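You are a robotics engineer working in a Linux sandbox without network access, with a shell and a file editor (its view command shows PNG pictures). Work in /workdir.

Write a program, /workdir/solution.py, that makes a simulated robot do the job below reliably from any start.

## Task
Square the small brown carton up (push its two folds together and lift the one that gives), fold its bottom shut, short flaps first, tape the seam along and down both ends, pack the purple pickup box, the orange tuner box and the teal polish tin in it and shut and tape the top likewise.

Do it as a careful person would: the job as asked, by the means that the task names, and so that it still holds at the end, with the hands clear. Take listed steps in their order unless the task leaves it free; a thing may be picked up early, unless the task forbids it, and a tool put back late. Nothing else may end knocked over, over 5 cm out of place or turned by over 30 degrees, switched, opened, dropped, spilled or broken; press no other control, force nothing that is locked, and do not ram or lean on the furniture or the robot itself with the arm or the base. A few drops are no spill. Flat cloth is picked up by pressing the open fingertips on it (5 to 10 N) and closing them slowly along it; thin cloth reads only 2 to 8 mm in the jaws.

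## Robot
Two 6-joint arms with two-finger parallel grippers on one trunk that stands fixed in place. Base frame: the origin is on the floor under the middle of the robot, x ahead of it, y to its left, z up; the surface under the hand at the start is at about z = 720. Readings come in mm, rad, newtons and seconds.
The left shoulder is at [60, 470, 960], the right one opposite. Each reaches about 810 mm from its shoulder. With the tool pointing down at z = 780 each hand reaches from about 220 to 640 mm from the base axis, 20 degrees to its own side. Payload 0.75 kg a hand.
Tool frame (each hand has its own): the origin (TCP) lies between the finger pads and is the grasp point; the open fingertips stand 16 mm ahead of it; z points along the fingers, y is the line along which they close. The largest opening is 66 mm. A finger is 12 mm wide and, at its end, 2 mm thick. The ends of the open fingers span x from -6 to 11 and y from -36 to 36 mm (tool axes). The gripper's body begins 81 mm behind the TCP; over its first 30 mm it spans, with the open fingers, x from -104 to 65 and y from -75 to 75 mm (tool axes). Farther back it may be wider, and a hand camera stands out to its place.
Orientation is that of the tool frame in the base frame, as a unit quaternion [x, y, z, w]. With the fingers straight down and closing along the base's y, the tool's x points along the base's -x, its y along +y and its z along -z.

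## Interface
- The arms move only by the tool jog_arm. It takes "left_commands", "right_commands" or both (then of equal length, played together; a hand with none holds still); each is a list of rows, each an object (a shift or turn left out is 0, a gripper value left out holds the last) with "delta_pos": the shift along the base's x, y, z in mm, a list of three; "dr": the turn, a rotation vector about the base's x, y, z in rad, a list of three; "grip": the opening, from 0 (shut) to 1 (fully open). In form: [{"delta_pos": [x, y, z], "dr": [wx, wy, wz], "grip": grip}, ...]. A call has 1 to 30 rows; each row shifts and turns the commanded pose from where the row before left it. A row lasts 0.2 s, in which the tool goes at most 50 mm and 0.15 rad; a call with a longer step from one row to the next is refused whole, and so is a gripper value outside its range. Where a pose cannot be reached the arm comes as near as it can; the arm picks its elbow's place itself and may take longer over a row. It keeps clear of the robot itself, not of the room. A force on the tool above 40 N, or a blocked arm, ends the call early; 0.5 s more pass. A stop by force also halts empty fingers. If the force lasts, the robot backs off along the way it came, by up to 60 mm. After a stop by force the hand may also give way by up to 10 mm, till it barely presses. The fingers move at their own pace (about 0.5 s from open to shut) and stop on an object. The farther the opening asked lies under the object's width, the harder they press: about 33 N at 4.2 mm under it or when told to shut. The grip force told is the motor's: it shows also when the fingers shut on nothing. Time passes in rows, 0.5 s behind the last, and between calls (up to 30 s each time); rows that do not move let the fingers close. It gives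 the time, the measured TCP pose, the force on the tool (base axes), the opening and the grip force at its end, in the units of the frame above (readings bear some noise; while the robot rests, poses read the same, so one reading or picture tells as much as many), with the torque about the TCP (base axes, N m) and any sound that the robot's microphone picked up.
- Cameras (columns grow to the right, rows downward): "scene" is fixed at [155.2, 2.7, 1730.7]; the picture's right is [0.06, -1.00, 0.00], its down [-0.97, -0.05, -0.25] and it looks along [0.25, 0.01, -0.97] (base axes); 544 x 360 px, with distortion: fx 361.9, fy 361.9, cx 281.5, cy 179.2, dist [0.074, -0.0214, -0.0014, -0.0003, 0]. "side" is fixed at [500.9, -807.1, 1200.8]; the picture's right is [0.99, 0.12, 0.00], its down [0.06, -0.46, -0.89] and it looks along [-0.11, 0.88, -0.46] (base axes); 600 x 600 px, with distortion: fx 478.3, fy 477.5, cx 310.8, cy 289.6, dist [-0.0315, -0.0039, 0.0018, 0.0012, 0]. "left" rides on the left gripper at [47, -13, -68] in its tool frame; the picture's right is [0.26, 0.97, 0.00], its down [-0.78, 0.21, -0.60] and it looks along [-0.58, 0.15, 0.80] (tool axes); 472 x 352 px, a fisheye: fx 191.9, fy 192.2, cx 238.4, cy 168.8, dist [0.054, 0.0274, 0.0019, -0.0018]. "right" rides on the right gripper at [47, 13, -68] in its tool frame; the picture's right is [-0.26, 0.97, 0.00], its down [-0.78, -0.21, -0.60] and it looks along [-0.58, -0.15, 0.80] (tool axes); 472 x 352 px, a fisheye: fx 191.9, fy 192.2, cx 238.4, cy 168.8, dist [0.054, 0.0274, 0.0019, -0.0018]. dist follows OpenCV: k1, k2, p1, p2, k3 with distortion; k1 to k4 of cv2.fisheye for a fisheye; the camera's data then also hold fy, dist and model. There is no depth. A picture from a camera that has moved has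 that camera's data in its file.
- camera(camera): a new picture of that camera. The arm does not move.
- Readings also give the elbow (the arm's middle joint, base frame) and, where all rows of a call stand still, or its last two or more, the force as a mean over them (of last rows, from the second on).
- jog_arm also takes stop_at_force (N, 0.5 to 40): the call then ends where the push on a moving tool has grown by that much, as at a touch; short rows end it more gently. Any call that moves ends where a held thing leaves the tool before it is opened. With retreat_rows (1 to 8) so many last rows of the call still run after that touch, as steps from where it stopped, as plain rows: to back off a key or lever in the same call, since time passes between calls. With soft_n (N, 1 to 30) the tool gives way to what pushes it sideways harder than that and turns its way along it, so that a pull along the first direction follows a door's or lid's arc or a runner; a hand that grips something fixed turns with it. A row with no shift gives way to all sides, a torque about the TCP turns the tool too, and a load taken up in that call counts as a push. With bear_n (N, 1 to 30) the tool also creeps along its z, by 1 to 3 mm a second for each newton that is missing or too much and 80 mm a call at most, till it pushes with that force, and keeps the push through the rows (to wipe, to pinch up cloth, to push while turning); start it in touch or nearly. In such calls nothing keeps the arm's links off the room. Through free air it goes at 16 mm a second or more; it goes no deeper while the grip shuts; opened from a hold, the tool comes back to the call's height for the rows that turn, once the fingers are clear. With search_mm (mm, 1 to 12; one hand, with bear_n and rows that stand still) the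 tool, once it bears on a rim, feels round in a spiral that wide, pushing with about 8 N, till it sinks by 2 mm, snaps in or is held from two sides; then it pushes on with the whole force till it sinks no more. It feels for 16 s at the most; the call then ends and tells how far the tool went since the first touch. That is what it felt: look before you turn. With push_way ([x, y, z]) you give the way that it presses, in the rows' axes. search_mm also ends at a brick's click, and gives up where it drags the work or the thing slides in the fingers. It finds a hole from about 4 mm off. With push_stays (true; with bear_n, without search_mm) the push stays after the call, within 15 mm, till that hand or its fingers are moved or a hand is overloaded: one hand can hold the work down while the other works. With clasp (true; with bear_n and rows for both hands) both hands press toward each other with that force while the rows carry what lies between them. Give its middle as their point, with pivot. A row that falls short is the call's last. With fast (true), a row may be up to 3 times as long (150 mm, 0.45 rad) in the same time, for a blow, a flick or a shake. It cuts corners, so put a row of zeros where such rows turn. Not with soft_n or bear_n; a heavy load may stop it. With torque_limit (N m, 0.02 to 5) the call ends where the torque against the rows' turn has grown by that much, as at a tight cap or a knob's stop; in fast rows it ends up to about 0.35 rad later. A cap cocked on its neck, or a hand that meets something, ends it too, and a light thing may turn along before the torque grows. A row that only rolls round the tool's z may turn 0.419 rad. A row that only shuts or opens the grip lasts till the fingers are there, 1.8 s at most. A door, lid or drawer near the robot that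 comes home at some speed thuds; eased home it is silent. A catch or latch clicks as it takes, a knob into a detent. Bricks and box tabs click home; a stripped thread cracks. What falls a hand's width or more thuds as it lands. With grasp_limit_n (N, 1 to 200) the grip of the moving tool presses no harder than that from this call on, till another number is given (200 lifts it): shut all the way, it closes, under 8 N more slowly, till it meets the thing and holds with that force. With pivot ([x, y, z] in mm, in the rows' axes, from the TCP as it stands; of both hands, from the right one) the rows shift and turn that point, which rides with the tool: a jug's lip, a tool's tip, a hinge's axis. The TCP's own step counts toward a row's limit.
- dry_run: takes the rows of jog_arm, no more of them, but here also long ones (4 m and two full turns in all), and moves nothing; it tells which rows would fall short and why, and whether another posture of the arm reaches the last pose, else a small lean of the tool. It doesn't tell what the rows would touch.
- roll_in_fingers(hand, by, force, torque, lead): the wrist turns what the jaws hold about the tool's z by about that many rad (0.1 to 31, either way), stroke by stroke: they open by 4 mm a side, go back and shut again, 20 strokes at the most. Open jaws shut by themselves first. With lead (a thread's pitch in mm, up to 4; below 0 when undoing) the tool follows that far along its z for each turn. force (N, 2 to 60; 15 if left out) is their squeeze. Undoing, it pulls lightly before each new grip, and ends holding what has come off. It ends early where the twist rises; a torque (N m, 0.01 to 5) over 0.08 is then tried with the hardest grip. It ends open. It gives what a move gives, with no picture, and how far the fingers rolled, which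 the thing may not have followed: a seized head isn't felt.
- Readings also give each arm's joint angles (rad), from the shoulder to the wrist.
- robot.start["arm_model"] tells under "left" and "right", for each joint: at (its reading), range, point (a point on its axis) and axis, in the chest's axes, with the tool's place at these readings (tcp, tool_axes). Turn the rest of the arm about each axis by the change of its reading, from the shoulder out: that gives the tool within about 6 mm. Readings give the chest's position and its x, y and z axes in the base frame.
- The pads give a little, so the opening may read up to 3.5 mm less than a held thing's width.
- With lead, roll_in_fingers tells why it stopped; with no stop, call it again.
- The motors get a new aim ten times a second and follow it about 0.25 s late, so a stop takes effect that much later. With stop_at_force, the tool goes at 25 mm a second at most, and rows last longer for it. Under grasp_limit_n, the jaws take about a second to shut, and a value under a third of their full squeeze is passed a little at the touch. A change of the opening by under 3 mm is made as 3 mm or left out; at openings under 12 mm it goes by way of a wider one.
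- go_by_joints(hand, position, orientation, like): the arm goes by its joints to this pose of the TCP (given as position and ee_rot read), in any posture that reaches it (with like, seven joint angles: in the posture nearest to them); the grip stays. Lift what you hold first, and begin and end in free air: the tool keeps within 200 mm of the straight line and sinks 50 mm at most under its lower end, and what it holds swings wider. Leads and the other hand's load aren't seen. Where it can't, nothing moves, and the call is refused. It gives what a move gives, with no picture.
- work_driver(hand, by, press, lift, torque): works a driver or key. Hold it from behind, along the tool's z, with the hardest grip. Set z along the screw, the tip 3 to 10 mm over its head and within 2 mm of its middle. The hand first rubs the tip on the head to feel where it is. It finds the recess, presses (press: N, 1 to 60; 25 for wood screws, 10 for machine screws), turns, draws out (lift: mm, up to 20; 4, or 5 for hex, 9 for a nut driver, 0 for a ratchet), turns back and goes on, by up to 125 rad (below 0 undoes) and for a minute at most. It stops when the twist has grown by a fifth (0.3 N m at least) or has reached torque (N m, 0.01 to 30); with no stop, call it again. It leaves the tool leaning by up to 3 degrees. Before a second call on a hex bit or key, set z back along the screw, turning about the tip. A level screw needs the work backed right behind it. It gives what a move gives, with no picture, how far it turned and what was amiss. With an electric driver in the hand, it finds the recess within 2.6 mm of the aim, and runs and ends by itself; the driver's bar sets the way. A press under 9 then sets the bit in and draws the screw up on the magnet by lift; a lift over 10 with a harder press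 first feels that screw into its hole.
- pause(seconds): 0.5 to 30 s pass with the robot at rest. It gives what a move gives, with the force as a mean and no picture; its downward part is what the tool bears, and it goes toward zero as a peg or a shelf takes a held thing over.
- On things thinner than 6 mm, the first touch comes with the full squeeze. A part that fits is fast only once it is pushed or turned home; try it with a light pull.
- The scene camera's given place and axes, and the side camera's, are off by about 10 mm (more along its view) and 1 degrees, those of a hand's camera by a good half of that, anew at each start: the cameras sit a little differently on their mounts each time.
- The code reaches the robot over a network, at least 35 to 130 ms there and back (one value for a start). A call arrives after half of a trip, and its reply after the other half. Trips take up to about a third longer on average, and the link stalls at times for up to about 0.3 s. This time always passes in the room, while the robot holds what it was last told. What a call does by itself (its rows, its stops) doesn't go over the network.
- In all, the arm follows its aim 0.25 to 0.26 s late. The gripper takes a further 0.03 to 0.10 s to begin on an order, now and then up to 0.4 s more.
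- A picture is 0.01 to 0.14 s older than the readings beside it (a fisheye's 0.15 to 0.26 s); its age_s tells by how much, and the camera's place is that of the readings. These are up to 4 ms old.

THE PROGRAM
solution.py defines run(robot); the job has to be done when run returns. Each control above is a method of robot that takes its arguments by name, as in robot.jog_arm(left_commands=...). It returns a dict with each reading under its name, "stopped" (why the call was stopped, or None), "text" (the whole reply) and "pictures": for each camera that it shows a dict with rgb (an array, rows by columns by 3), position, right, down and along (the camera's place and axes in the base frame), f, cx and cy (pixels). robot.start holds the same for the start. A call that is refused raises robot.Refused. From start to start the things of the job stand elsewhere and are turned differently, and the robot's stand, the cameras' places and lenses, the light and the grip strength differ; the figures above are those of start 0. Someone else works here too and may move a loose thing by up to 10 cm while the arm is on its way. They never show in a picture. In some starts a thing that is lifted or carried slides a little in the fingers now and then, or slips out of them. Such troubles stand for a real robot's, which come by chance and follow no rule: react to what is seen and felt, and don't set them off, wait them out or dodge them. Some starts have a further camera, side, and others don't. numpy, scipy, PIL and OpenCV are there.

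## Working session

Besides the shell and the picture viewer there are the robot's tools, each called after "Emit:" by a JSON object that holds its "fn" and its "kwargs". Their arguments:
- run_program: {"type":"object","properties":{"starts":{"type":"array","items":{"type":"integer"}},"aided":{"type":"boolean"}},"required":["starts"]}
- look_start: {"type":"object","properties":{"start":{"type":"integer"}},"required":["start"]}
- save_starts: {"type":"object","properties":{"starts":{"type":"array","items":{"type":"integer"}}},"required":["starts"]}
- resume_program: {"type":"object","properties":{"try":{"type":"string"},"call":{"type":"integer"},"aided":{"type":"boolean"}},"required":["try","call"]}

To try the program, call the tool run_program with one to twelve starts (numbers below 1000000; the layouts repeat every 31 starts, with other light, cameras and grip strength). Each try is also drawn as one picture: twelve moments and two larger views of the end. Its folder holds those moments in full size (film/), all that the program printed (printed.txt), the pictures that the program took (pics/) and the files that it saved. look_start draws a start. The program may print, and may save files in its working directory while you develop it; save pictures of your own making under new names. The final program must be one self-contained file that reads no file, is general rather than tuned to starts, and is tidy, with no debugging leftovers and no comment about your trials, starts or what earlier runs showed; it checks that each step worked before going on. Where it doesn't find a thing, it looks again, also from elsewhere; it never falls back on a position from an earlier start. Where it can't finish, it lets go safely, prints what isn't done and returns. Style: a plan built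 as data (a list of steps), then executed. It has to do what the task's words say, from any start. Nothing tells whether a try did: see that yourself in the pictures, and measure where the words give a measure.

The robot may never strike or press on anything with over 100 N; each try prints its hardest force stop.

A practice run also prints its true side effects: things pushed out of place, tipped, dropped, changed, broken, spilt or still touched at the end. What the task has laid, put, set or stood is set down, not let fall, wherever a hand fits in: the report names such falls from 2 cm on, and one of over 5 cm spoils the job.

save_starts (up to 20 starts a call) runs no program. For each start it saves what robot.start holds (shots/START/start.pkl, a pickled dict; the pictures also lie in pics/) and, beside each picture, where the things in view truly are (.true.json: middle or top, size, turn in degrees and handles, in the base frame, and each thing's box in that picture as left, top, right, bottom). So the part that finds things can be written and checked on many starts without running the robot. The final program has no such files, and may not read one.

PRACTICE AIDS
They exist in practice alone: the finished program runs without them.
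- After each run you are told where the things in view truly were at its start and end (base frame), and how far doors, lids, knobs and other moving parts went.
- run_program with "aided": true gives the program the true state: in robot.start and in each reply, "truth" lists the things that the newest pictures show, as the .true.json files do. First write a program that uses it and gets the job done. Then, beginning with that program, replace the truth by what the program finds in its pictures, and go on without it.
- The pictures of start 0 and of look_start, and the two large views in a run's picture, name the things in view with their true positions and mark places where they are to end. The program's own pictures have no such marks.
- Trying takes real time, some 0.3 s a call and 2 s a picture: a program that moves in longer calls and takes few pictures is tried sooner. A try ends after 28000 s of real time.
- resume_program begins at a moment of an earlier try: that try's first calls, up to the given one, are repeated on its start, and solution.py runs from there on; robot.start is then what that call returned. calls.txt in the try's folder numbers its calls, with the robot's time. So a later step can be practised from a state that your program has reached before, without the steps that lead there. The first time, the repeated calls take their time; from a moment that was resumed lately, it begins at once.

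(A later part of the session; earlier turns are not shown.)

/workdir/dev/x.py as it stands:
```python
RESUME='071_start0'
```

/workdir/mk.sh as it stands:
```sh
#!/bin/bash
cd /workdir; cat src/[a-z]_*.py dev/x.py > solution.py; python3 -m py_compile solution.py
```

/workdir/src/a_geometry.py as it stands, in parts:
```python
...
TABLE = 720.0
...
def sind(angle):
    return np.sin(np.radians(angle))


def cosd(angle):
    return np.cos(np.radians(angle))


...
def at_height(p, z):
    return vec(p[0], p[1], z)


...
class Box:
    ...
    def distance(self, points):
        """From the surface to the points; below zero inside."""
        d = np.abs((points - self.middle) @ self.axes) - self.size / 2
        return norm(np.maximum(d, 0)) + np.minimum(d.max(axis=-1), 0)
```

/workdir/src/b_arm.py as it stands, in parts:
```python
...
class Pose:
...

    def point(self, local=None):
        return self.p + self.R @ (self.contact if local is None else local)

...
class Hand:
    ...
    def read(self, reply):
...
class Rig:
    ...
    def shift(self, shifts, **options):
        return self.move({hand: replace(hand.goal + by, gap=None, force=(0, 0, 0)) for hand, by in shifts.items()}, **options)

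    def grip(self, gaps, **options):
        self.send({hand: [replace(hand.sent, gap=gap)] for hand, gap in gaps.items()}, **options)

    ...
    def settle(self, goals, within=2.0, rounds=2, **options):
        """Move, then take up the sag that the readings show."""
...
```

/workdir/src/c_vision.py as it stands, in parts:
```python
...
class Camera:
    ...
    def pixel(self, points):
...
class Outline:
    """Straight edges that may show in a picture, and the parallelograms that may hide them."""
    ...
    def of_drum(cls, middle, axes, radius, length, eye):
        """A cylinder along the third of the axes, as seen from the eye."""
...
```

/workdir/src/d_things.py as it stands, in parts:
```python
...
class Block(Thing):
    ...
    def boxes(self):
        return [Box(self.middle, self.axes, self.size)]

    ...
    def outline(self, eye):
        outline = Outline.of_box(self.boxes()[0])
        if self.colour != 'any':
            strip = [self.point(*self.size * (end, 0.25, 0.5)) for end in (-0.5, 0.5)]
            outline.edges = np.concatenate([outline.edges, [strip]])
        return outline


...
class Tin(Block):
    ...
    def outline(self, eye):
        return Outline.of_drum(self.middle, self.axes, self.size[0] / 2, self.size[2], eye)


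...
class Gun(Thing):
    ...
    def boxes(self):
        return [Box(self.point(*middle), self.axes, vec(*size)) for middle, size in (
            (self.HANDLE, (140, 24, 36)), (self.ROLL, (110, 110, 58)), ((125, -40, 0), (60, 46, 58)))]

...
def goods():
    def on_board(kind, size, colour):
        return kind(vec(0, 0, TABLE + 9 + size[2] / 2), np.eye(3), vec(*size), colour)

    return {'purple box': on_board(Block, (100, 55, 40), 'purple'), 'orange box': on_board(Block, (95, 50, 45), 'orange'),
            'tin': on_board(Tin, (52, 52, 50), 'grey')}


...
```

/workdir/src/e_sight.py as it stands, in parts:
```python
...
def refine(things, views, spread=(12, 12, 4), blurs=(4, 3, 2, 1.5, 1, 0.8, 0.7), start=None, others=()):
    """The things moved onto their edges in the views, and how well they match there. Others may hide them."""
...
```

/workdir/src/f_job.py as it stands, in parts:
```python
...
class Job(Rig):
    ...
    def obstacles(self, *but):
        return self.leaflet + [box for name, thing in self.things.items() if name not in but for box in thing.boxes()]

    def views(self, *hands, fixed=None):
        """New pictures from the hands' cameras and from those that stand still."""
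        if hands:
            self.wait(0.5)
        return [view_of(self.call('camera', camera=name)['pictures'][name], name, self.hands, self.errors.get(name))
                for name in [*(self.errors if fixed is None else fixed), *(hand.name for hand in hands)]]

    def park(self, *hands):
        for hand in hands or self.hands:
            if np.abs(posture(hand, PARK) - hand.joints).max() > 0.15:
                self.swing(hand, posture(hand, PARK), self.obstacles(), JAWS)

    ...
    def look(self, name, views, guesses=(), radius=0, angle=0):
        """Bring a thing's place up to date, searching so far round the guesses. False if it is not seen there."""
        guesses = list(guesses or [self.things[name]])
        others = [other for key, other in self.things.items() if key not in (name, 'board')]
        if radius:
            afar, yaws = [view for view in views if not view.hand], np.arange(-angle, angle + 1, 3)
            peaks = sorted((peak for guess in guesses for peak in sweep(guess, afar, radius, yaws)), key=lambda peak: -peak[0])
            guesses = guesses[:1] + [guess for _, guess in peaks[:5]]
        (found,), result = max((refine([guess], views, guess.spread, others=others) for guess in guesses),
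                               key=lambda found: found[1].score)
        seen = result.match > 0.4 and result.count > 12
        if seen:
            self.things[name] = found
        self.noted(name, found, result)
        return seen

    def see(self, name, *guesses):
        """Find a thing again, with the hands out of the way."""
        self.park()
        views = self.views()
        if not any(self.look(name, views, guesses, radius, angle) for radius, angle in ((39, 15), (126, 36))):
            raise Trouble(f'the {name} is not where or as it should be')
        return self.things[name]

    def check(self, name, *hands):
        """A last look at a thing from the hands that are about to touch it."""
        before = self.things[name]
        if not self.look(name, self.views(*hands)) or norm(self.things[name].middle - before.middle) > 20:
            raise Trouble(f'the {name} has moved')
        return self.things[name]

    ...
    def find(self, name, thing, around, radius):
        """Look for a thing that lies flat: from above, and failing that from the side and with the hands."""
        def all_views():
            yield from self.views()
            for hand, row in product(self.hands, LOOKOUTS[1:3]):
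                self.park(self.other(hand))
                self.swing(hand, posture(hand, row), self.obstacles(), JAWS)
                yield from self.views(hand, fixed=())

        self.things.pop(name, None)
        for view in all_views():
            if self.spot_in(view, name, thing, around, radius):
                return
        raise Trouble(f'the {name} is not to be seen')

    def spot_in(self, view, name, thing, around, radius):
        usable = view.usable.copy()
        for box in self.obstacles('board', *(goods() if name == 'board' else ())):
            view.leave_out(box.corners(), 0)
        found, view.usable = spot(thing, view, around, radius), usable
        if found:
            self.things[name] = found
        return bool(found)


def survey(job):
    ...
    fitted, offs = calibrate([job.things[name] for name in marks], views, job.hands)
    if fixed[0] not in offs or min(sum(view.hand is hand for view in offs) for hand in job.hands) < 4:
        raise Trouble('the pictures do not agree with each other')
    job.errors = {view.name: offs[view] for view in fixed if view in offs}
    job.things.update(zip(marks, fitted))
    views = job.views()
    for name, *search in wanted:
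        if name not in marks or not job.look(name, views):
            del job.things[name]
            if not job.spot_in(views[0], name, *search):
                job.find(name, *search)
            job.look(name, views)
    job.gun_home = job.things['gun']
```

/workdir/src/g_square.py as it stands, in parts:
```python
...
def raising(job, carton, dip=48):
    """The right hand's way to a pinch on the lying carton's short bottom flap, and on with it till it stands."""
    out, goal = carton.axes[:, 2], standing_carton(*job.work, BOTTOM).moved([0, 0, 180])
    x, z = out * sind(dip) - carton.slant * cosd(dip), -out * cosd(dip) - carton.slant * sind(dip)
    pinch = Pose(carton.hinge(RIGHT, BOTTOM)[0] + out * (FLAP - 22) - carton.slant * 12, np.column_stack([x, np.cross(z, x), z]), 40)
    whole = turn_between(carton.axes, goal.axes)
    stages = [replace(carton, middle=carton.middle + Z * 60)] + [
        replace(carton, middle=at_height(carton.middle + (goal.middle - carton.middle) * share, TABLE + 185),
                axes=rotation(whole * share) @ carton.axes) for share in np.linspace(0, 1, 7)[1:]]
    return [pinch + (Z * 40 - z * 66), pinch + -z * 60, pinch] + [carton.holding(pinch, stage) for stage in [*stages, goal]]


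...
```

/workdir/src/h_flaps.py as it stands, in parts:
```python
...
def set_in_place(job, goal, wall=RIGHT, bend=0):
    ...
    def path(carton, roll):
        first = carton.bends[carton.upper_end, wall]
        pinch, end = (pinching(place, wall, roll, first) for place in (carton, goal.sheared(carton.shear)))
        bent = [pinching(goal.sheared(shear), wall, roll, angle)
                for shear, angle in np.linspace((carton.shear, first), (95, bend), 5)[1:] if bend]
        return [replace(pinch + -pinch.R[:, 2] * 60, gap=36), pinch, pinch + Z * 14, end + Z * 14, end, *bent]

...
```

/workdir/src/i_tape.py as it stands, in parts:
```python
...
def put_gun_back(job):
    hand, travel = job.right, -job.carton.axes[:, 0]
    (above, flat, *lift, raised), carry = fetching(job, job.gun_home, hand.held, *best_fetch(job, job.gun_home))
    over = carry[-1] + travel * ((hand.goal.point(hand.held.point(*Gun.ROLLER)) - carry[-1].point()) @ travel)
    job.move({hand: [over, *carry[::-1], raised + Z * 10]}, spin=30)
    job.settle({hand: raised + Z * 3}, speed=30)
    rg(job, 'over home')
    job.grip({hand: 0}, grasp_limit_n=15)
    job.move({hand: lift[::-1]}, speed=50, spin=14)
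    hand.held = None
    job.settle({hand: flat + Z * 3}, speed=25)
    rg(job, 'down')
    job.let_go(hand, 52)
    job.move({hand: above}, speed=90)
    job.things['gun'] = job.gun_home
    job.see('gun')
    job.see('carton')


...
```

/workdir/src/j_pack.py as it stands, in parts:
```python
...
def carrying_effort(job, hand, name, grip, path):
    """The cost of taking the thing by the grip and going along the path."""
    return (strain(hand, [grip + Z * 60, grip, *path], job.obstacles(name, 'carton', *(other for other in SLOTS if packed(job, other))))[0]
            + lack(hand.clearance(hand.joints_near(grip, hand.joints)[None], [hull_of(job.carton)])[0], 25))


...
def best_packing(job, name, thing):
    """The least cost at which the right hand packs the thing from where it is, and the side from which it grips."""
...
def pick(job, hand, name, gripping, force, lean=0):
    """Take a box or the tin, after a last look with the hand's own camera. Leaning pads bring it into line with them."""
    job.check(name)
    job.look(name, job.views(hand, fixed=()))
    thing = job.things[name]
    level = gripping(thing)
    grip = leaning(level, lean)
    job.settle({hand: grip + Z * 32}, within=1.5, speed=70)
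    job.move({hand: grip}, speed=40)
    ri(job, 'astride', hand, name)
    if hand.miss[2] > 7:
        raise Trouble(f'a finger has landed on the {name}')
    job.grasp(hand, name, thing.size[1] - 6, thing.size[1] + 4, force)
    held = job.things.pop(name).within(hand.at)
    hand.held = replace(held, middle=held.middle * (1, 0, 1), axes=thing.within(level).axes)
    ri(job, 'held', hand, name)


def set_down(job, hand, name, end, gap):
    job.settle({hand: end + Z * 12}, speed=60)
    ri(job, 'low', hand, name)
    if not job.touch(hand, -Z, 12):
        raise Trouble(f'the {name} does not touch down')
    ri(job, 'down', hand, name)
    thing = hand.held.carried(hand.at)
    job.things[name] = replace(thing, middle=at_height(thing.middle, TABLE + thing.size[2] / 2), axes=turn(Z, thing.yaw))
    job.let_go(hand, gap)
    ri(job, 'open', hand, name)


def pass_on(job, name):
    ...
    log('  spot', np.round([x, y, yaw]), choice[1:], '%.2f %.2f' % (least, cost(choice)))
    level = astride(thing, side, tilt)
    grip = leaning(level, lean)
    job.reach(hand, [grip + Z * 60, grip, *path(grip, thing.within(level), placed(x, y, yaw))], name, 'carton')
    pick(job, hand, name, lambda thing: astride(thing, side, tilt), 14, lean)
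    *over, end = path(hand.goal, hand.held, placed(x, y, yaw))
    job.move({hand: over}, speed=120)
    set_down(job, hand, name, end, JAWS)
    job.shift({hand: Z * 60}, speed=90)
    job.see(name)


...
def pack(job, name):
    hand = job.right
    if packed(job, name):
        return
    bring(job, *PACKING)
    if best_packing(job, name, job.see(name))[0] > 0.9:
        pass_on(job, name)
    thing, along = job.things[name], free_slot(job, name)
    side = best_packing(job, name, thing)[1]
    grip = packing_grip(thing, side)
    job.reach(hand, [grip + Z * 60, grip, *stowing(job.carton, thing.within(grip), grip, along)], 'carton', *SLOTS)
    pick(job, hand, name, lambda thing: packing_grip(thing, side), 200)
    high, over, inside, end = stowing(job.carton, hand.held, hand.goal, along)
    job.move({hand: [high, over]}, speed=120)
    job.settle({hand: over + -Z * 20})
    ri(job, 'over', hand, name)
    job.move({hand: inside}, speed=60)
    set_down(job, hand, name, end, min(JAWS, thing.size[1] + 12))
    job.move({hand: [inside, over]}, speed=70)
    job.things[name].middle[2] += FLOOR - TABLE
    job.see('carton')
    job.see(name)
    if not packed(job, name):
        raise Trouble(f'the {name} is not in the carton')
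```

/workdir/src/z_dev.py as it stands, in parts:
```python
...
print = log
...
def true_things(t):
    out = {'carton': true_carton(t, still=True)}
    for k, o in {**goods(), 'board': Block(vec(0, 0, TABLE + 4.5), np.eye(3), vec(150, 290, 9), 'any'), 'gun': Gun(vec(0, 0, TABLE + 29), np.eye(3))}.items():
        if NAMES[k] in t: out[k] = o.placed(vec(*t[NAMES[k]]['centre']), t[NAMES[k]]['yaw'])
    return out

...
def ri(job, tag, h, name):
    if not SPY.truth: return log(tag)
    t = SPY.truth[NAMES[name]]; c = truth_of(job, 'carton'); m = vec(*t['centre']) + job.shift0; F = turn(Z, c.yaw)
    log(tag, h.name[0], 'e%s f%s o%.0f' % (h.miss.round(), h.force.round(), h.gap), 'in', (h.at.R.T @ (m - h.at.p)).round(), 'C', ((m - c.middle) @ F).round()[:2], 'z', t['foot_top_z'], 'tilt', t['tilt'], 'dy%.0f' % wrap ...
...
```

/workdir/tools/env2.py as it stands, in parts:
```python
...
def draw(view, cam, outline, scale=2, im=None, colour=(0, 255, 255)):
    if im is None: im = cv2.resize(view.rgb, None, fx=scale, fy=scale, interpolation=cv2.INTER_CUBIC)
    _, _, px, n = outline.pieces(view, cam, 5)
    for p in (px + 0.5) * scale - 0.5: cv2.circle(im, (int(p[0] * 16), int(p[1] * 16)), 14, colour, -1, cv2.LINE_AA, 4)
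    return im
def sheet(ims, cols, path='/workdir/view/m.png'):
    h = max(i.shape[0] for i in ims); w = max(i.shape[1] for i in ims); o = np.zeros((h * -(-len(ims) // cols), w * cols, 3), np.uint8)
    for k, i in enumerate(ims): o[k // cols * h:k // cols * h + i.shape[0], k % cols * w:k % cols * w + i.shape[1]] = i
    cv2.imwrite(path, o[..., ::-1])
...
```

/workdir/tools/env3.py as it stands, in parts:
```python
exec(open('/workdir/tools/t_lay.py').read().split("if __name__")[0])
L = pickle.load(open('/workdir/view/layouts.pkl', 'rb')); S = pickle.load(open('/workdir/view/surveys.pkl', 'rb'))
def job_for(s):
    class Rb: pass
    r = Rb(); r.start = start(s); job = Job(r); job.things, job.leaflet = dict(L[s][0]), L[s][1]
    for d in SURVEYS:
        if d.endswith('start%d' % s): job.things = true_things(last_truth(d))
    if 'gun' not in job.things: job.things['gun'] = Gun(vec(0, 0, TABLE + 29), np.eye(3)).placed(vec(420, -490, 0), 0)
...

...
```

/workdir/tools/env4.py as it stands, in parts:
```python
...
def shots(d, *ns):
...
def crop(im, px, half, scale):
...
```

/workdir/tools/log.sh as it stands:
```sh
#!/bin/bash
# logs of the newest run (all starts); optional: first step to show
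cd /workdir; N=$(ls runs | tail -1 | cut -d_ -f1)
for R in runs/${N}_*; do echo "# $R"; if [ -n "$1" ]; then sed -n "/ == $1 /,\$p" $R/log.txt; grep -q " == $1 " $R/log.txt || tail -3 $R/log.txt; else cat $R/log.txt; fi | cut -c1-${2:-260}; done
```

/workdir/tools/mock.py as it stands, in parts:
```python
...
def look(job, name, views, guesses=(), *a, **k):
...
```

```bash
cd /workdir; python3 - <<'E'
def sub(p, *pairs):
    t=open(p).read()
    for a,b in pairs:
        assert a in t, a
        t=t.replace(a,b)
    open(p,'w').write(t)
sub('src/b_arm.py', ("""    def point(self, local=None):
        return self.p + self.R @ (self.contact""", """    def back(self, distance):
        return self + -self.R[:, 2] * distance

    def point(self, local=None):
        return self.p + self.R @ (self.contact"""))
sub('src/j_pack.py', ("""    job.check(name)
    job.look(name, job.views(hand, fixed=()))""", """    job.check(name, hand)
    job.look(name, job.views(hand, fixed=()))"""),
 ("job.settle({hand: grip + Z * 32}, within", "job.settle({hand: grip.back(32)}, within"),
 ("[grip + Z * 60, grip, *", "[grip.back(65), grip, *"))
sub('src/h_flaps.py', ("pinch + -pinch.R[:, 2] * 60", "pinch.back(60)"))
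sub('src/g_square.py', ("pinch + -z * 60", "pinch.back(60)"))
E
cat > tools/sub.py <<'E'
def sub(p, *pairs):
    p = '/workdir/src/' + p; t = open(p).read()
    for a, b in pairs:
        assert a in t, a
        t = t.replace(a, b)
    open(p, 'w').write(t)
E
echo "RESUME='072_start0'" > dev/x.py; ./mk.sh
```

```text
(no output)
```

Emit:
{"fn": "resume_program", "kwargs": {"try": "072_start0", "call": 384, "aided": true}}

```text
start 0: the program ran to its end; ended at 937 s after 132 calls; force stops 0; side effects: none; picture: runs/073_start0/film.png
truly, at the start (base frame, mm): small brown carton middle [357.0, -93.0, 722.0], turned -82.0 degrees; purple pickup box middle [366.0, 298.0, 749.0], turned 46.0 degrees; small brown carton inside top [313.0, -99.0, 793.0], turned -82.0 degrees; orange tuner box middle [431.0, 228.0, 751.0], turned 39.0 degrees; teal polish tin middle [496.0, 158.0, 754.0], turned 43.0 degrees; small brown carton left wall middle [352.0, -58.0, 728.0], turned to 2.0 degrees (shut 90.0, open 0.0); order board middle [431.0, 228.0, 724.0], turned 43.0 degrees; small brown carton left bottom flap middle [270.0, -70.0, 728.0], turned to 0.0 degrees (shut 90.0, open 0.0); small brown carton front bottom flap middle [271.0, -105.0, 722.0], turned to 0.0 degrees (shut 90.0, open 0.0); small brown carton left top flap middle [433.0, -46.0, 728.0], turned to 0.0 degrees (shut 90.0, open 0.0); small brown carton front top flap middle [442.0, -80.0, 722.0], turned to 0.0 degrees (shut 90.0, open 0.0); small brown carton back wall middle [377.0, -231.0, 731.0], turned to 178.0 degrees (shut 90.0, open 0.0); small brown carton back bottom flap middle [291.0, -243.0, 731.0], turned to 0.0 degrees (shut 90.0, open 0.0); small brown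 carton back top flap middle [462.0, -219.0, 731.0], turned to 0.0 degrees (shut 90.0, open 0.0); small brown carton right wall middle [382.0, -266.0, 724.0], turned to 2.0 degrees (shut 90.0, open 0.0); small brown carton right bottom flap middle [300.0, -278.0, 724.0], turned to -0.0 degrees (shut 90.0, open 0.0)
truly, at the end (base frame, mm): small brown carton middle [361.0, -243.0, 772.0], turned 127.0 degrees; purple pickup box middle [453.0, -245.0, 747.0], turned 31.0 degrees; small brown carton inside top [418.0, -199.0, 728.0], turned 127.0 degrees; orange tuner box middle [383.0, -138.0, 750.0], turned 38.0 degrees; teal polish tin middle [496.0, 158.0, 754.0], turned 43.0 degrees; red tape gun middle [383.0, -546.0, 749.0], turned -31.0 degrees; small brown carton front top flap middle [361.0, -243.0, 859.0], turned to 0.7 degrees (shut 90.0, open 0.0); small brown carton left top flap middle [481.0, -282.0, 855.0], turned to 0.0 degrees (shut 90.0, open 0.0)
truly, parts that move: small brown carton left wall turns from 90 (shut) to 0 (open) degrees: 2 at the start, 2 to 87.4 on the way, 87.4 at the end; small brown carton left bottom flap turns from 90 (shut) to 0 (open) degrees: 0 at the start, 0 to 90 on the way, 89.9 at the end; small brown carton front bottom flap turns from 90 (shut) to 0 (open) degrees: 0 at the start, 0 to 90.3 on the way, 90.2 at the end; small brown carton left top flap turns from 90 (shut) to 0 (open) degrees: 0 at the start, 0 to 0 on the way, 0 at the end; small brown carton front top flap turns from 90 (shut) to 0 (open) degrees: 0 at the start, 0 to 0.8 on the way, 0.7 at the end; small brown carton back wall turns from 90 (shut) to 0 (open) degrees: 178 at the start, 92.6 to 178 on the way, 92.6 at the end; small brown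 carton back bottom flap turns from 90 (shut) to 0 (open) degrees: 0 at the start, 0 to 90.3 on the way, 90.2 at the end; small brown carton back top flap turns from 90 (shut) to 0 (open) degrees: 0 at the start, -0.6 to 0.3 on the way, -0.5 at the end
```

```bash
cd /workdir; tools/log.sh 10
```

```text
# runs/073_start0
384 == 10 pack the purple box t745
390  look carton m0.61 n202 err [-1 -1 0] th0 [0 -1 1 1] C[388 -119 772] d-72 th87
394 near l e[3 3 2] f[-4 6 1] o40 r e[0 -2 -2] f[-3 -2 2] o40 C[389 -117 772] d-72 th87
395 shoved l e[5 4 -1] f[0 5 0] o41 r e[4 -7 -3] f[-1 -8 0] o40 C[418 -197 773] d-52 th87
403  look carton m0.58 n232 err [-1 -2 0] th0 [0 0 0 1] C[416 -196 772] d-53 th87
405  look purple m0.73 n54 err [3 1 -1]
405  spot [295 10 50] (0, 0, 0) 0.00 0.13
410  look purple m0.87 n112 err [3 1 -1]
412  look purple m0.59 n80 err [2 0 -1]
416 astride l e[-3 -1 1] f[0 -1 1] o66 in [-1 -1 13] C [-424 261] z [729.0, 769.0] tilt 0 dy2 C[416 -196] d-53 
417 held l e[-3 0 0] f[0 -1 1] o54 in [-1 0 12] C [-425 261] z [729.0, 769.0] tilt 0 dy1 C[416 -196] d-53 
421 low l e[-1 1 -1] f[2 -4 -5] o54 in [-2 0 14] C [-239 28] z [727.0, 770.0] tilt 1 dy1 C[416 -196] d-53 
423 down l e[0 0 0] f[1 -2 0] o54 in [-2 0 14] C [-239 28] z [720.0, 761.0] tilt 1 dy0 C[416 -196] d-53 
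424 open l e[0 0 0] f[0 -2 -1] o66 in [-2 0 14] C [-239 28] z [720.0, 760.0] tilt 0 dy0 C[416 -196] d-53 
428  look purple m0.71 n35 err [1 1 0]
433  look purple m0.46 n104 err [1 1 1]
435  look purple m0.30 n98 err [-1 1 3]
439 astride r e[2 1 1] f[-2 -3 1] o66 in [29 2 14] C [-239 28] z [720.0, 760.0] tilt 0 dy-1 C[416 -196] d-53 
440 held r e[3 2 1] f[-2 -4 2] o54 in [31 1 13] C [-237 29] z [720.0, 760.0] tilt 0 dy-2 C[416 -196] d-53 
444 over r e[-1 0 0] f[0 0 -5] o54 in [31 5 10] C [44 -3] z [907.0, 964.0] tilt 19 dy-3 C[416 -196] d-53 
447 low r e[0 0 0] f[-2 -1 -2] o54 in [31 3 10] C [59 -2] z [742.0, 799.0] tilt 19 dy-2 C[416 -196] d-53 
449 down r e[0 0 0] f[-1 0 2] o54 in [31 3 9] C [57 0] z [734.0, 792.0] tilt 19 dy-2 C[416 -196] d-53 
450 open r e[0 -1 1] f[-1 0 3] o66 in [36 6 25] C [61 0] z [727.0, 767.0] tilt 0 dy-6 C[416 -196] d-53 
454  look carton m0.59 n227 err [-1 -1 0] th0 [0 -1 0 2] C[416 -195 772] d-53 th86
456  look purple m0.71 n32 err [-1 0 2]
456 == 11 pack the orange box t857
458  look orange m0.79 n45 err [1 0 -1]
458  spot [295 10 50] (0, 0, 0) 0.00 0.05
463  look orange m0.72 n113 err [2 1 -1]
465  look orange m0.67 n84 err [2 1 -1]
469 astride l e[-1 1 -1] f[0 0 1] o66 in [2 -1 14] C [-329 269] z [729.0, 774.0] tilt 0 dy2 C[416 -196] d-53 
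470 held l e[-1 2 -3] f[1 0 4] o50 in [3 0 12] C [-330 269] z [729.0, 774.0] tilt 0 dy1 C[416 -196] d-53 
474 low l e[-1 1 -4] f[2 -4 -5] o50 in [2 0 14] C [-238 27] z [724.0, 772.0] tilt 2 dy1 C[416 -196] d-53 
476 down l e[0 0 0] f[0 -1 -2] o50 in [1 0 14] C [-240 27] z [720.0, 766.0] tilt 1 dy1 C[416 -196] d-53 
477 open l e[0 1 0] f[-1 1 0] o66 in [1 0 15] C [-240 27] z [720.0, 765.0] tilt 0 dy1 C[416 -196] d-53 
481  look orange m0.74 n35 err [2 1 1]
486  look orange m0.60 n83 err [2 2 0]
488  look orange m0.50 n80 err [-1 2 0]
492 astride r e[2 -3 -1] f[-2 -3 2] o66 in [26 2 15] C [-240 27] z [720.0, 765.0] tilt 0 dy0 C[416 -196] d-53 
493 held r e[3 -2 -1] f[0 -2 2] o49 in [27 -1 14] C [-238 28] z [720.0, 765.0] tilt 0 dy-1 C[416 -196] d-53 
497 over r e[-1 1 -2] f[4 2 -3] o49 in [28 4 15] C [-55 3] z [903.0, 964.0] tilt 20 dy-1 C[416 -196] d-53 
500 low r e[1 0 0] f[-3 -2 -2] o49 in [27 2 13] C [-64 5] z [741.0, 801.0] tilt 20 dy-1 C[416 -196] d-53 
502 down r e[0 0 0] f[0 -1 0] o49 in [27 2 12] C [-63 9] z [730.0, 791.0] tilt 20 dy-2 C[416 -196] d-53 
503 open r e[0 1 0] f[0 2 0] o62 in [31 2 24] C [-67 9] z [727.0, 772.0] tilt 0 dy1 C[416 -196] d-53 
507  look carton m0.58 n226 err [-1 0 0] th0 [0 -1 0 1] C[416 -196 772] d-53 th87
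509  look orange m0.84 n17 err [1 0 -1]
509 == 12 pack the tin t932
511  look tin m0.40 n48 err [-1 -3 0]
511  look tin m0.40 n48 err [-1 -3 0]
511 FAILED Trouble('the tin is not where or as it should be') [('pack', 2099), ('see', 1263)] [(450, 'purple pickup box')]
516  l e[2 -4 8] f[0 1 -1] r e[4 3 6] f[2 -1 0] C[416 -196 772] d-53 th87
```

```bash
cd /workdir; cat tools/env4.py; sed -n 44,77p src/d_things.py; sed -n 204,220p src/d_things.py; grep -n "^def \|^class " tools/env2.py tools/env3.py src/c_vision.py; sed -n '/^def fit/,/^def /p' src/c_vision.py
```

```text
exec(open('/workdir/tools/env2.py').read())
_z = open('/workdir/src/z_dev.py').read()
exec(_z[_z.index('def true_carton'):_z.index('def true_things')]); exec(_z[_z.index('def gun_true'):_z.index('def true_gun')])
def job_of(d):
    m = pickle.load(open(d + '/marks.pkl', 'rb')); return loads(m[max(m)][1])
def shots(d, *ns):
    job = job_of(d); V = []
    for n in ns:
        f, = _g.glob('%s/s%04d_*.pkl' % (d, n)); v, t = shot(f, None, job.errors); V.append(v); job.left, job.right = job.hands = loads(pickle.load(open(f, 'rb'))[2])
    return job, V, t
def crop(im, px, half, scale):
    x, y = (np.asarray(px) * scale).astype(int); im = cv2.copyMakeBorder(im, half, half, half, half, cv2.BORDER_CONSTANT); x = np.clip(x, 0, im.shape[1] - 2 * half); y = np.clip(y, 0, im.shape[0] - 2 * half); return im[y:y + 2 * half, x:x + 2 * half]

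@dataclass
class Block(Thing):
    """A box of goods, whose top has a white strip along one side, or the board that the goods lie on."""
    size: np.ndarray
    colour: str

    def boxes(self):
        return [Box(self.middle, self.axes, self.size)]

    def paint(self):
        length, width, _ = self.size
        if self.colour == 'any':
            return [('any', slab(0, 0, length, width))]
        return [(self.colour, slab(0, -width / 8, length, width * 3 / 4)), ('white', slab(0, width * 3 / 8, length, width / 4))]

    def outline(self, eye):
        outline = Outline.of_box(self.boxes()[0])
        if self.colour != 'any':
            strip = [self.point(*self.size * (end, 0.25, 0.5)) for end in (-0.5, 0.5)]
            outline.edges = np.concatenate([outline.edges, [strip]])
        return outline


@dataclass
class Tin(Block):
    def paint(self):
        return [('grey', disc(0, 0, self.size[0] / 2))]

    def outline(self, eye):
        return Outline.of_drum(self.middle, self.axes, self.size[0] / 2, self.size[2], eye)


@dataclass


def order_board():
    return Block(vec(0, 0, TABLE + 4.5), np.eye(3), vec(150, 290, 9), 'any')


def goods():
    def on_board(kind, size, colour):
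        return kind(vec(0, 0, TABLE + 9 + size[2] / 2), np.eye(3), vec(*size), colour)

    return {'purple box': on_board(Block, (100, 55, 40), 'purple'), 'orange box': on_board(Block, (95, 50, 45), 'orange'),
            'tin': on_board(Tin, (52, 52, 50), 'grey')}


def outline_of(things, eye):
    outlines = [thing.outline(eye) for thing in things]
    return sum(outlines[1:], outlines[0])
tools/env2.py:4:def start(s): return pickle.load(open(f'/workdir/shots/{s}/start.pkl', 'rb'))
tools/env2.py:5:def truth0(s):
tools/env2.py:10:def draw(view, cam, outline, scale=2, im=None, colour=(0, 255, 255)):
tools/env2.py:15:def sheet(ims, cols, path='/workdir/view/m.png'):
tools/env2.py:19:def label(im, t): im = np.ascontiguousarray(im); cv2.putText(im, str(t), (3, 13), 0, 0.45, (255, 255, 0)); return im
tools/env2.py:21:def true_carton(T, shear=90, still=False):
tools/env2.py:35:def true_things(t):
tools/env2.py:41:class _U(pickle.Unpickler):
tools/env2.py:43:def loads(b): return _U(io.BytesIO(b)).load()
tools/env2.py:44:def shot(f, H=None, errors=None):
tools/env2.py:50:def last_truth(d): return pickle.load(open(sorted(_g.glob(d + '/s*.pkl'))[-1], 'rb'))[1]
tools/env3.py:3:def job_for(s):
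tools/env3.py:11:def why(h, P, job, *but):
src/c_vision.py:7:class Camera:
src/c_vision.py:56:def sample(image, pixels):
src/c_vision.py:64:def above(value, level, softness):
src/c_vision.py:68:class View:
src/c_vision.py:122:class Outline:
src/c_vision.py:191:class Fit:
src/c_vision.py:199:def fit(model, guess, spread, blurs=(4, 3, 2, 1.5, 1, 0.8, 0.7), start=None):
src/c_vision.py:228:def slab(a, b, length, width):
src/c_vision.py:233:def disc(a, b, radius):
src/c_vision.py:237:def locate(view, paint, z, around, radius, yaws, cell=3.0):
def fit(model, guess, spread, blurs=(4, 3, 2, 1.5, 1, 0.8, 0.7), start=None):
    """Move the model's values, known to within the spread, till its outlines lie on edges.

    The model gives a list of (view, camera, outline) for any values. The blurs, in pixels, narrow round by round."""
    guess, spread = np.array(guess, float), np.array(spread, float)
    values, free = np.array(guess if start is None else start, float), np.flatnonzero(spread)
    for blur in blurs:
        nudged = [model(values + np.eye(len(values))[i] * spread[i] * 0.01) for i in free]
        offsets = np.linspace(-1, 1, 4 * int(2.5 * blur + 1) + 1) * int(2.5 * blur + 1)
        normal, pull, found = np.eye(len(free)), (guess - values)[free] / spread[free], [np.zeros(0)]
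        for k, (view, camera, outline) in enumerate(model(values)):
            which, share, pixels, normals = outline.pieces(view, camera)
            if not len(which):
                continue
            likely = view.edge_strength(pixels, normals, offsets) * np.exp(-0.5 * (offsets / blur) ** 2)
            total = likely.sum(1)
            miss = likely @ offsets / (total + 1e-9)
            slope = np.array([((m[k][1].pixel(m[k][2].points(which, share)) - pixels) * normals).sum(1) * 100
                              for m in nudged]).T
            weight = total / (total + 0.25) / (blur ** 2 + 0.5)
            normal, pull = normal + slope.T @ (slope * weight[:, None]), pull + slope.T @ (weight * miss)
            found.append(np.minimum(total, 1))
        values[free] += np.linalg.solve(normal, pull) * spread[free]
    found, doubt = np.concatenate(found), np.zeros(len(values))
    doubt[free] = np.sqrt(np.diag(np.linalg.inv(normal))) * spread[free]
    score = np.log((found + 0.15) / 0.4).sum() - 0.5 * (((values - guess)[free] / spread[free]) ** 2).sum()
    return Fit(values, found.sum() / max(len(found), 1), len(found), doubt, score)


def slab(a, b, length, width):
```

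```bash
cd /workdir; sed -n 66,120p src/c_vision.py; sed -n 236,257p src/c_vision.py; cat > tools/t_tin.py <<'E'
exec(open('/workdir/tools/env4.py').read())
d='runs/073_start0'; job, V, t = shots(d, 510, 511, 463, 433); ims=[]
T = true_things(t) if 'teal polish tin' in t else None
tin = job.things['tin']
for v in V:
    (f,), r = refine([tin], [v]); print(v.name, r.match, r.count, f.middle - tin.middle)
    s = 2 if v.hand else 6 if v.name=='scene' else 4
    ims.append(crop(cv2.resize(v.rgb, None, fx=s, fy=s, interpolation=cv2.INTER_CUBIC), v.camera.pixel(tin.middle), 130, s))
    ims.append(crop(draw(v, v.camera, f.outline(v.camera.place), s), v.camera.pixel(tin.middle), 130, s))
sheet(ims, 4)
E
python3 tools/t_tin.py 2>&1 | tail; ls runs/073_start0 | grep -E "s04(3|6)|s05"| paste -sd' '
```

```text
class View:
    """A picture with its camera, and which of its pixels are not taken up by the robot."""

    def __init__(self, picture):
        self.given = self.camera = Camera.of(picture)
        self.rgb, self.hand, self.told = picture['rgb'], None, None
        red, green, blue = np.log(cv2.GaussianBlur(self.rgb.astype(np.float32), (0, 0), 0.7) + 6).transpose(2, 0, 1)
        self.tone, self.redness, self.yellowness = (red + green + blue) / 3, red - green, green - blue
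        self.marks = np.dstack([self.tone, 2.0 * self.yellowness - 2.4 * self.redness, 0.5 * (red - blue)])
        self.usable = np.zeros(self.tone.shape, np.float32)
        self.usable[3:-3, 3:-3] = 1
        if self.camera.fisheye:
            rows, columns = np.indices(self.tone.shape)
            self.usable *= np.hypot(columns - self.camera.centre[0], rows - self.camera.centre[1]) < 226

    def leave_out(self, points, margin=3):
        """Ignore the pixels covered by the convex body with these corners."""
        pairs = (points[:, None] + points[None]).reshape(-1, 3) / 2
        ahead = pairs[unit(pairs - self.camera.place) @ self.camera.axes[:, 2] > 0.15]
        if len(ahead):
            hull = cv2.convexHull(np.round(self.camera.pixel(ahead)).astype(np.int32))
            cv2.fillPoly(self.usable, [hull], 0)
            cv2.polylines(self.usable, [hull], True, 0, 2 * margin + 1)

    def colours(self):
        """How much each pixel is of each named colour, from 0 to 1, judged against the table's own colour."""
        x, y = np.meshgrid(np.arange(220, 590, 8.0), np.arange(-600, 380, 8.0))
        pixels = self.camera.pixel(np.dstack([x, y, np.full_like(x, TABLE)]))
        planes = np.dstack([self.tone, self.redness, self.yellowness])
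        seen = sample(planes, pixels)[sample(self.usable, pixels) > 0.99]
        tone, redness, yellowness = np.median(seen if len(seen) > 50 else planes[self.usable > 0], axis=0)
        r, y = (self.redness - redness) / (redness + yellowness), (self.yellowness - yellowness) / (redness + yellowness)
        hue = np.degrees(np.arctan2(self.yellowness, self.redness) - np.arctan2(yellowness, redness))
        maps = {'card': above(hue, 3.8, 4) * above(r + y, -0.45, 0.2) * above(-hue, -25, 5),
                'purple': above(-y, 0.65, 0.3) * above(r, -0.45, 0.2),
                'orange': above(r + y, 0.55, 0.4) * above(y, 0.2, 0.2),
                'red': above(r, 0.55, 0.3) * above(-y, -0.3, 0.3),
                'white': above(-r - y, 0.35, 0.2) * above(self.tone - tone, 0.4, 0.2),
                'grey': above(-r - y, 0.25, 0.3)}
        return {**maps, 'any': np.max(list(maps.values()), axis=0)}

    def edge_strength(self, pixels, normals, offsets):
        """How much like an edge the picture is, from 0 to 1, at the offsets across each piece of outline."""
        along = normals[..., ::-1] * (1, -1)
        grid = pixels[:, None] + normals[:, None] * offsets[:, None]
        change = sum(sample(self.marks, grid + (along * a + normals * 0.8)[:, None])
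                     - sample(self.marks, grid + (along * a - normals * 0.8)[:, None]) for a in (-3, -1, 1, 3)) / 4
        size = norm(change)
        crest = (size >= np.roll(size, 1, 1)) & (size >= np.roll(size, -1, 1))
        crest[:, 0] = crest[:, -1] = False
        return crest * size ** 2 / (size ** 2 + 0.07 ** 2) * (sample(self.usable, grid) > 0.99)



def locate(view, paint, z, around, radius, yaws, cell=3.0):
    """For each yaw: how well and where, at the height z, the patches of colour stand out from what is round them."""
    reach = np.arange(-70, 71) * cell
    u, v = np.meshgrid(reach, reach)
    half = int(max(np.hypot(u, v)[shape(u, v) < 15].max() for _, shape in paint) / cell) + 1
    u, v = np.meshgrid(*[np.arange(-half, half + 1) * cell] * 2)
    x, y = np.meshgrid(*[np.arange(-int(radius / cell) - half, int(radius / cell) + half + 1) * cell] * 2)
    pixels = view.camera.pixel(at_height(around, z) + x[..., None] * X + y[..., None] * Y)
    colours, usable = view.colours(), sample(view.usable, pixels)
    maps = {name: (sample(colours[name].astype(np.float32), pixels) - 0.15) * usable for name, _ in paint}
    peaks = []
    for yaw in yaws:
        score = 0
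        for name, shape in paint:
            d = shape(u * cosd(yaw) + v * sind(yaw), v * cosd(yaw) - u * sind(yaw))
            inside, ring = d < 0, (d > 2) & (d < 15)
            kernel = (inside / inside.sum() - ring / ring.sum()) / len(paint)
            score = score + cv2.matchTemplate(maps[name], kernel.astype(np.float32), cv2.TM_CCORR)
        row, column = np.unravel_index(score.argmax(), score.shape)
        peaks.append((score[row, column], yaw, at_height(around, z) + vec(x[0, column + half], y[row + half, 0], 0)))
    return peaks
scene 0.45979256378898853 26 [ 0.5 -1.2  0. ]
side 0.29323783931619973 30 [ 3.7 -3.4  0. ]
left 0.6600468628314429 37 [2.1 2.2 0. ]
right 0.4844688907687021 32 [0.5 2.  0. ]
s0431_scene.pkl s0432_side.pkl s0433_right.pkl s0435_right.pkl s0461_scene.pkl s0462_side.pkl s0463_left.pkl s0465_left.pkl s0506_scene.pkl s0507_side.pkl s0508_scene.pkl s0509_side.pkl s0510_scene.pkl s0511_side.pkl s0513_scene.pkl s0514_side.pkl s0515_left.pkl s0516_right.pkl
```

View /workdir/view/m.png

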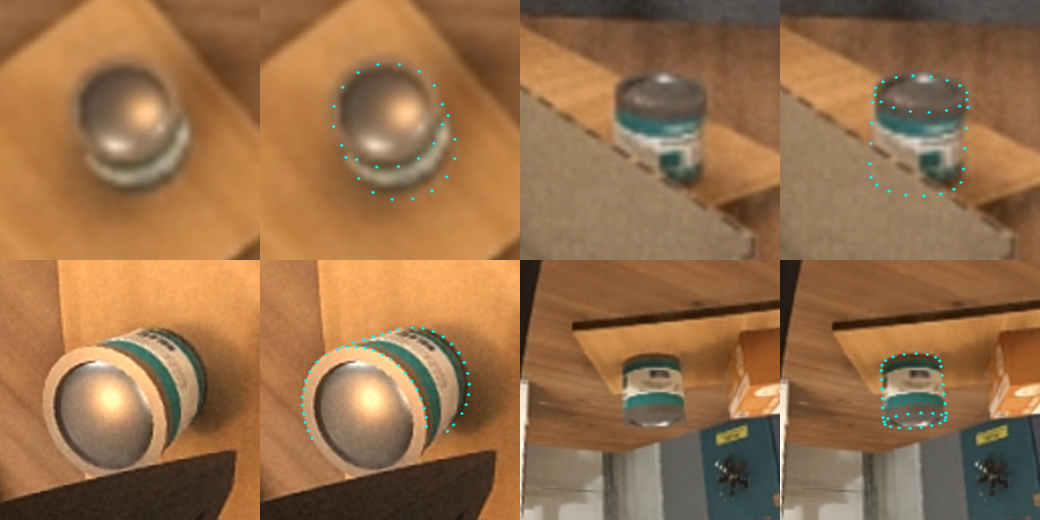

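```bash
cd /workdir; sed -n '/def of_drum/,/def pieces/p' src/c_vision.py
```

```text
    def of_drum(cls, middle, axes, radius, length, eye):
        """A cylinder along the third of the axes, as seen from the eye."""
        local = (eye - middle) @ axes
        graze = np.degrees(np.arccos(min(1, radius / (norm(local[:2]) + 1e-9))))
        angles = azimuth(local) + np.r_[np.arange(0, 360, 22.5), graze, -graze]
        ring = np.column_stack([cosd(angles), sind(angles)]) @ axes[:, :2].T * radius
        low, high = middle + ring - axes[:, 2] * length / 2, middle + ring + axes[:, 2] * length / 2
        i, j = np.arange(16), np.arange(1, 17) % 16
        edges = [np.stack(pair, 1) for pair in ((low[i], low[j]), (high[i], high[j]), (low[16:], high[16:]))]
        caps = [rim[k:16:4] for rim in (low, high) for k in range(4)]
        return cls(np.concatenate(edges), np.concatenate([np.stack([low[i], low[j], high[j], high[i]], 1), caps]))

    def points(self, which, share):
        return self.edges[which, 0] + (self.edges[which, 1] - self.edges[which, 0]) * share[:, None]

    def hides(self, eye, points):
        origin, a, b = self.faces[:, 0], self.faces[:, 1] - self.faces[:, 0], self.faces[:, 3] - self.faces[:, 0]
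        normal, way = np.cross(a, b), points - eye
        reach = ((origin - eye) * normal).sum(1) / (way @ normal.T + 1e-9)
        hit = eye + way[:, None] * reach[..., None] - origin
        area = (normal ** 2).sum(1)
        u, v = (hit * np.cross(b, normal)).sum(2) / area, (hit * np.cross(normal, a)).sum(2) / area
        ahead = (reach > 0) & ((1 - reach) * norm(way)[:, None] > 4)
        return (ahead & (u > 0) & (u < 1) & (v > 0) & (v < 1)).any(1)

    def pieces(self, view, camera, step=7, everywhere=False):
```

```bash
cd /workdir; python3 - <<'E'
exec(open('tools/sub.py').read())
sub('d_things.py', ("""        return Outline.of_drum(self.middle, self.axes, self.size[0] / 2, self.size[2], eye)
""", """        outline = Outline.of_drum(self.middle, self.axes, self.size[0] / 2, self.size[2], eye)
        lid = [self.point(21 * cosd(angle), 21 * sind(angle), self.size[2] / 2) for angle in range(0, 361, 24)]
        outline.edges = np.concatenate([outline.edges, list(zip(lid, lid[1:]))])
        return outline
"""))
sub('f_job.py', ("seen = result.match > 0.4 and", "seen = result.match > (0.4 if name == 'carton' else 0.3) and"),
("""        self.things.pop(name, None)
        for view in all_views():""", """        for view in all_views():"""),
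("""self.obstacles('board', *(goods()""", """self.obstacles(name, 'board', *(goods()"""),
("""    def spot_in(self""", """    def find_again(self, name):
        \"\"\"Find a box, the tin or the gun near its last place, on the board or beside it.\"\"\"
        self.park()
        self.find(name, self.things[name], self.things[name].middle, 170)
        thing, (board,) = self.things[name], self.things['board'].boxes()
        if name in goods():
            raised = board.distance(at_height(thing.middle, board.middle[2])) < 0
            self.things[name] = replace(thing, middle=at_height(thing.middle, TABLE + raised * board.size[2] + thing.size[2] / 2))
        self.park()
        self.look(name, self.views())
        return self.things[name]

    def spot_in(self"""),
("""            del job.things[name]
            if not job.spot_in(views[0]""", """            if not job.spot_in(views[0]"""))
sub('j_pack.py', ("""    job.shift({hand: Z * 60}, speed=90)
    job.see(name)""", """    job.shift({hand: Z * 60}, speed=90)
    job.find_again(name)"""),
("best_packing(job, name, job.see(name))", "best_packing(job, name, job.find_again(name))"),
("""    ri(job, 'down', hand, name)
""", """    job.shift({hand: -Z * 3}, speed=15)
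    ri(job, 'down', hand, name)
"""))
sub('i_tape.py', ("    job.see('gun')\n", "    job.find_again('gun')\n"))
E
python3 tools/t_tin.py; echo "RESUME='073_start0'" > dev/x.py; ./mk.sh
```

```text
scene 0.4838588752836305 41 [2.1 0.1 0. ]
side 0.28855468413806634 45 [3.6 0.8 0. ]
left 0.6889214755373992 54 [2.1 2.2 0. ]
right 0.48608744659033987 45 [0.2 1.9 0. ]
```

Emit:
{"fn": "resume_program", "kwargs": {"try": "073_start0", "call": 509, "aided": true}}

```text
start 0: the program ran to its end; ended at 1129 s after 119 calls; force stops 1, the hardest at 54 N; side effects: order carton front top is still touched; order carton left top is still touched; picture: runs/074_start0/film.png
truly, at the start (base frame, mm): small brown carton middle [357.0, -93.0, 722.0], turned -82.0 degrees; purple pickup box middle [366.0, 298.0, 749.0], turned 46.0 degrees; small brown carton inside top [313.0, -99.0, 793.0], turned -82.0 degrees; orange tuner box middle [431.0, 228.0, 751.0], turned 39.0 degrees; teal polish tin middle [496.0, 158.0, 754.0], turned 43.0 degrees; small brown carton left wall middle [352.0, -58.0, 728.0], turned to 2.0 degrees (shut 90.0, open 0.0); order board middle [431.0, 228.0, 724.0], turned 43.0 degrees; small brown carton left bottom flap middle [270.0, -70.0, 728.0], turned to 0.0 degrees (shut 90.0, open 0.0); small brown carton front bottom flap middle [271.0, -105.0, 722.0], turned to 0.0 degrees (shut 90.0, open 0.0); small brown carton left top flap middle [433.0, -46.0, 728.0], turned to 0.0 degrees (shut 90.0, open 0.0); small brown carton front top flap middle [442.0, -80.0, 722.0], turned to 0.0 degrees (shut 90.0, open 0.0); small brown carton back wall middle [377.0, -231.0, 731.0], turned to 178.0 degrees (shut 90.0, open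 0.0); small brown carton back bottom flap middle [291.0, -243.0, 731.0], turned to 0.0 degrees (shut 90.0, open 0.0); small brown carton back top flap middle [462.0, -219.0, 731.0], turned to 0.0 degrees (shut 90.0, open 0.0); small brown carton right wall middle [382.0, -266.0, 724.0], turned to 2.0 degrees (shut 90.0, open 0.0); small brown carton right bottom flap middle [300.0, -278.0, 724.0], turned to -0.0 degrees (shut 90.0, open 0.0)
truly, at the end (base frame, mm): small brown carton middle [331.0, -188.0, 772.0], turned 122.0 degrees; purple pickup box middle [423.0, -200.0, 747.0], turned 29.0 degrees; small brown carton inside top [391.0, -150.0, 728.0], turned 122.0 degrees; teal polish tin middle [410.0, -130.0, 748.0], turned 15.0 degrees; small brown carton left top flap middle [427.0, -209.0, 820.0], turned to 88.1 degrees (shut 90.0, open 0.0); small brown carton right top flap middle [353.0, -86.0, 820.0], turned to 87.8 degrees (shut 90.0, open 0.0); small brown carton back top flap middle [437.0, -114.0, 856.0], turned to 24.2 degrees (shut 90.0, open 0.0); small brown carton front top flap middle [347.0, -178.0, 853.0], turned to 32.9 degrees (shut 90.0, open 0.0); small brown carton right wall middle [333.0, -57.0, 772.0], turned to 87.4 degrees (shut 90.0, open 0.0); small brown carton left wall middle [447.0, -238.0, 772.0], turned to 87.4 degrees (shut 90.0, open 0.0); small brown carton back wall middle [449.0, -107.0, 772.0], turned to 92.6 degrees (shut 90.0, open 0.0); small brown carton left bottom flap middle [427.0, -208.0, 725.0], turned to 89.7 degrees (shut 90.0, open 0.0); small brown carton back bottom flap middle [419.0, -126.0, 722.0], turned to 90.0 degrees (shut 90.0, open 0.0); small brown carton front bottom flap middle [361.0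, -169.0, 722.0], turned to 90.0 degrees (shut 90.0, open 0.0); carton leaflet middle [774.0, -79.0, 853.0], turned -70.0 degrees; order board middle [431.0, 228.0, 724.0], turned 43.0 degrees
truly, parts that move: small brown carton left wall turns from 90 (shut) to 0 (open) degrees: 2 at the start, 2 to 87.4 on the way, 87.4 at the end; small brown carton left bottom flap turns from 90 (shut) to 0 (open) degrees: 0 at the start, 0 to 89.9 on the way, 89.7 at the end; small brown carton front bottom flap turns from 90 (shut) to 0 (open) degrees: 0 at the start, 0 to 90.3 on the way, 90 at the end; small brown carton left top flap turns from 90 (shut) to 0 (open) degrees: 0 at the start, 0 to 125.1 on the way, 88.1 at the end; small brown carton front top flap turns from 90 (shut) to 0 (open) degrees: 0 at the start, 0 to 43.1 on the way, 32.9 at the end; small brown carton back wall turns from 90 (shut) to 0 (open) degrees: 178 at the start, 92.6 to 178 on the way, 92.6 at the end; small brown carton back bottom flap turns from 90 (shut) to 0 (open) degrees: 0 at the start, 0 to 90.2 on the way, 90 at the end; small brown carton back top flap turns from 90 (shut) to 0 (open) degrees: 0 at the start, -0.4 to 46.2 on the way, 24.2 at the end
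```

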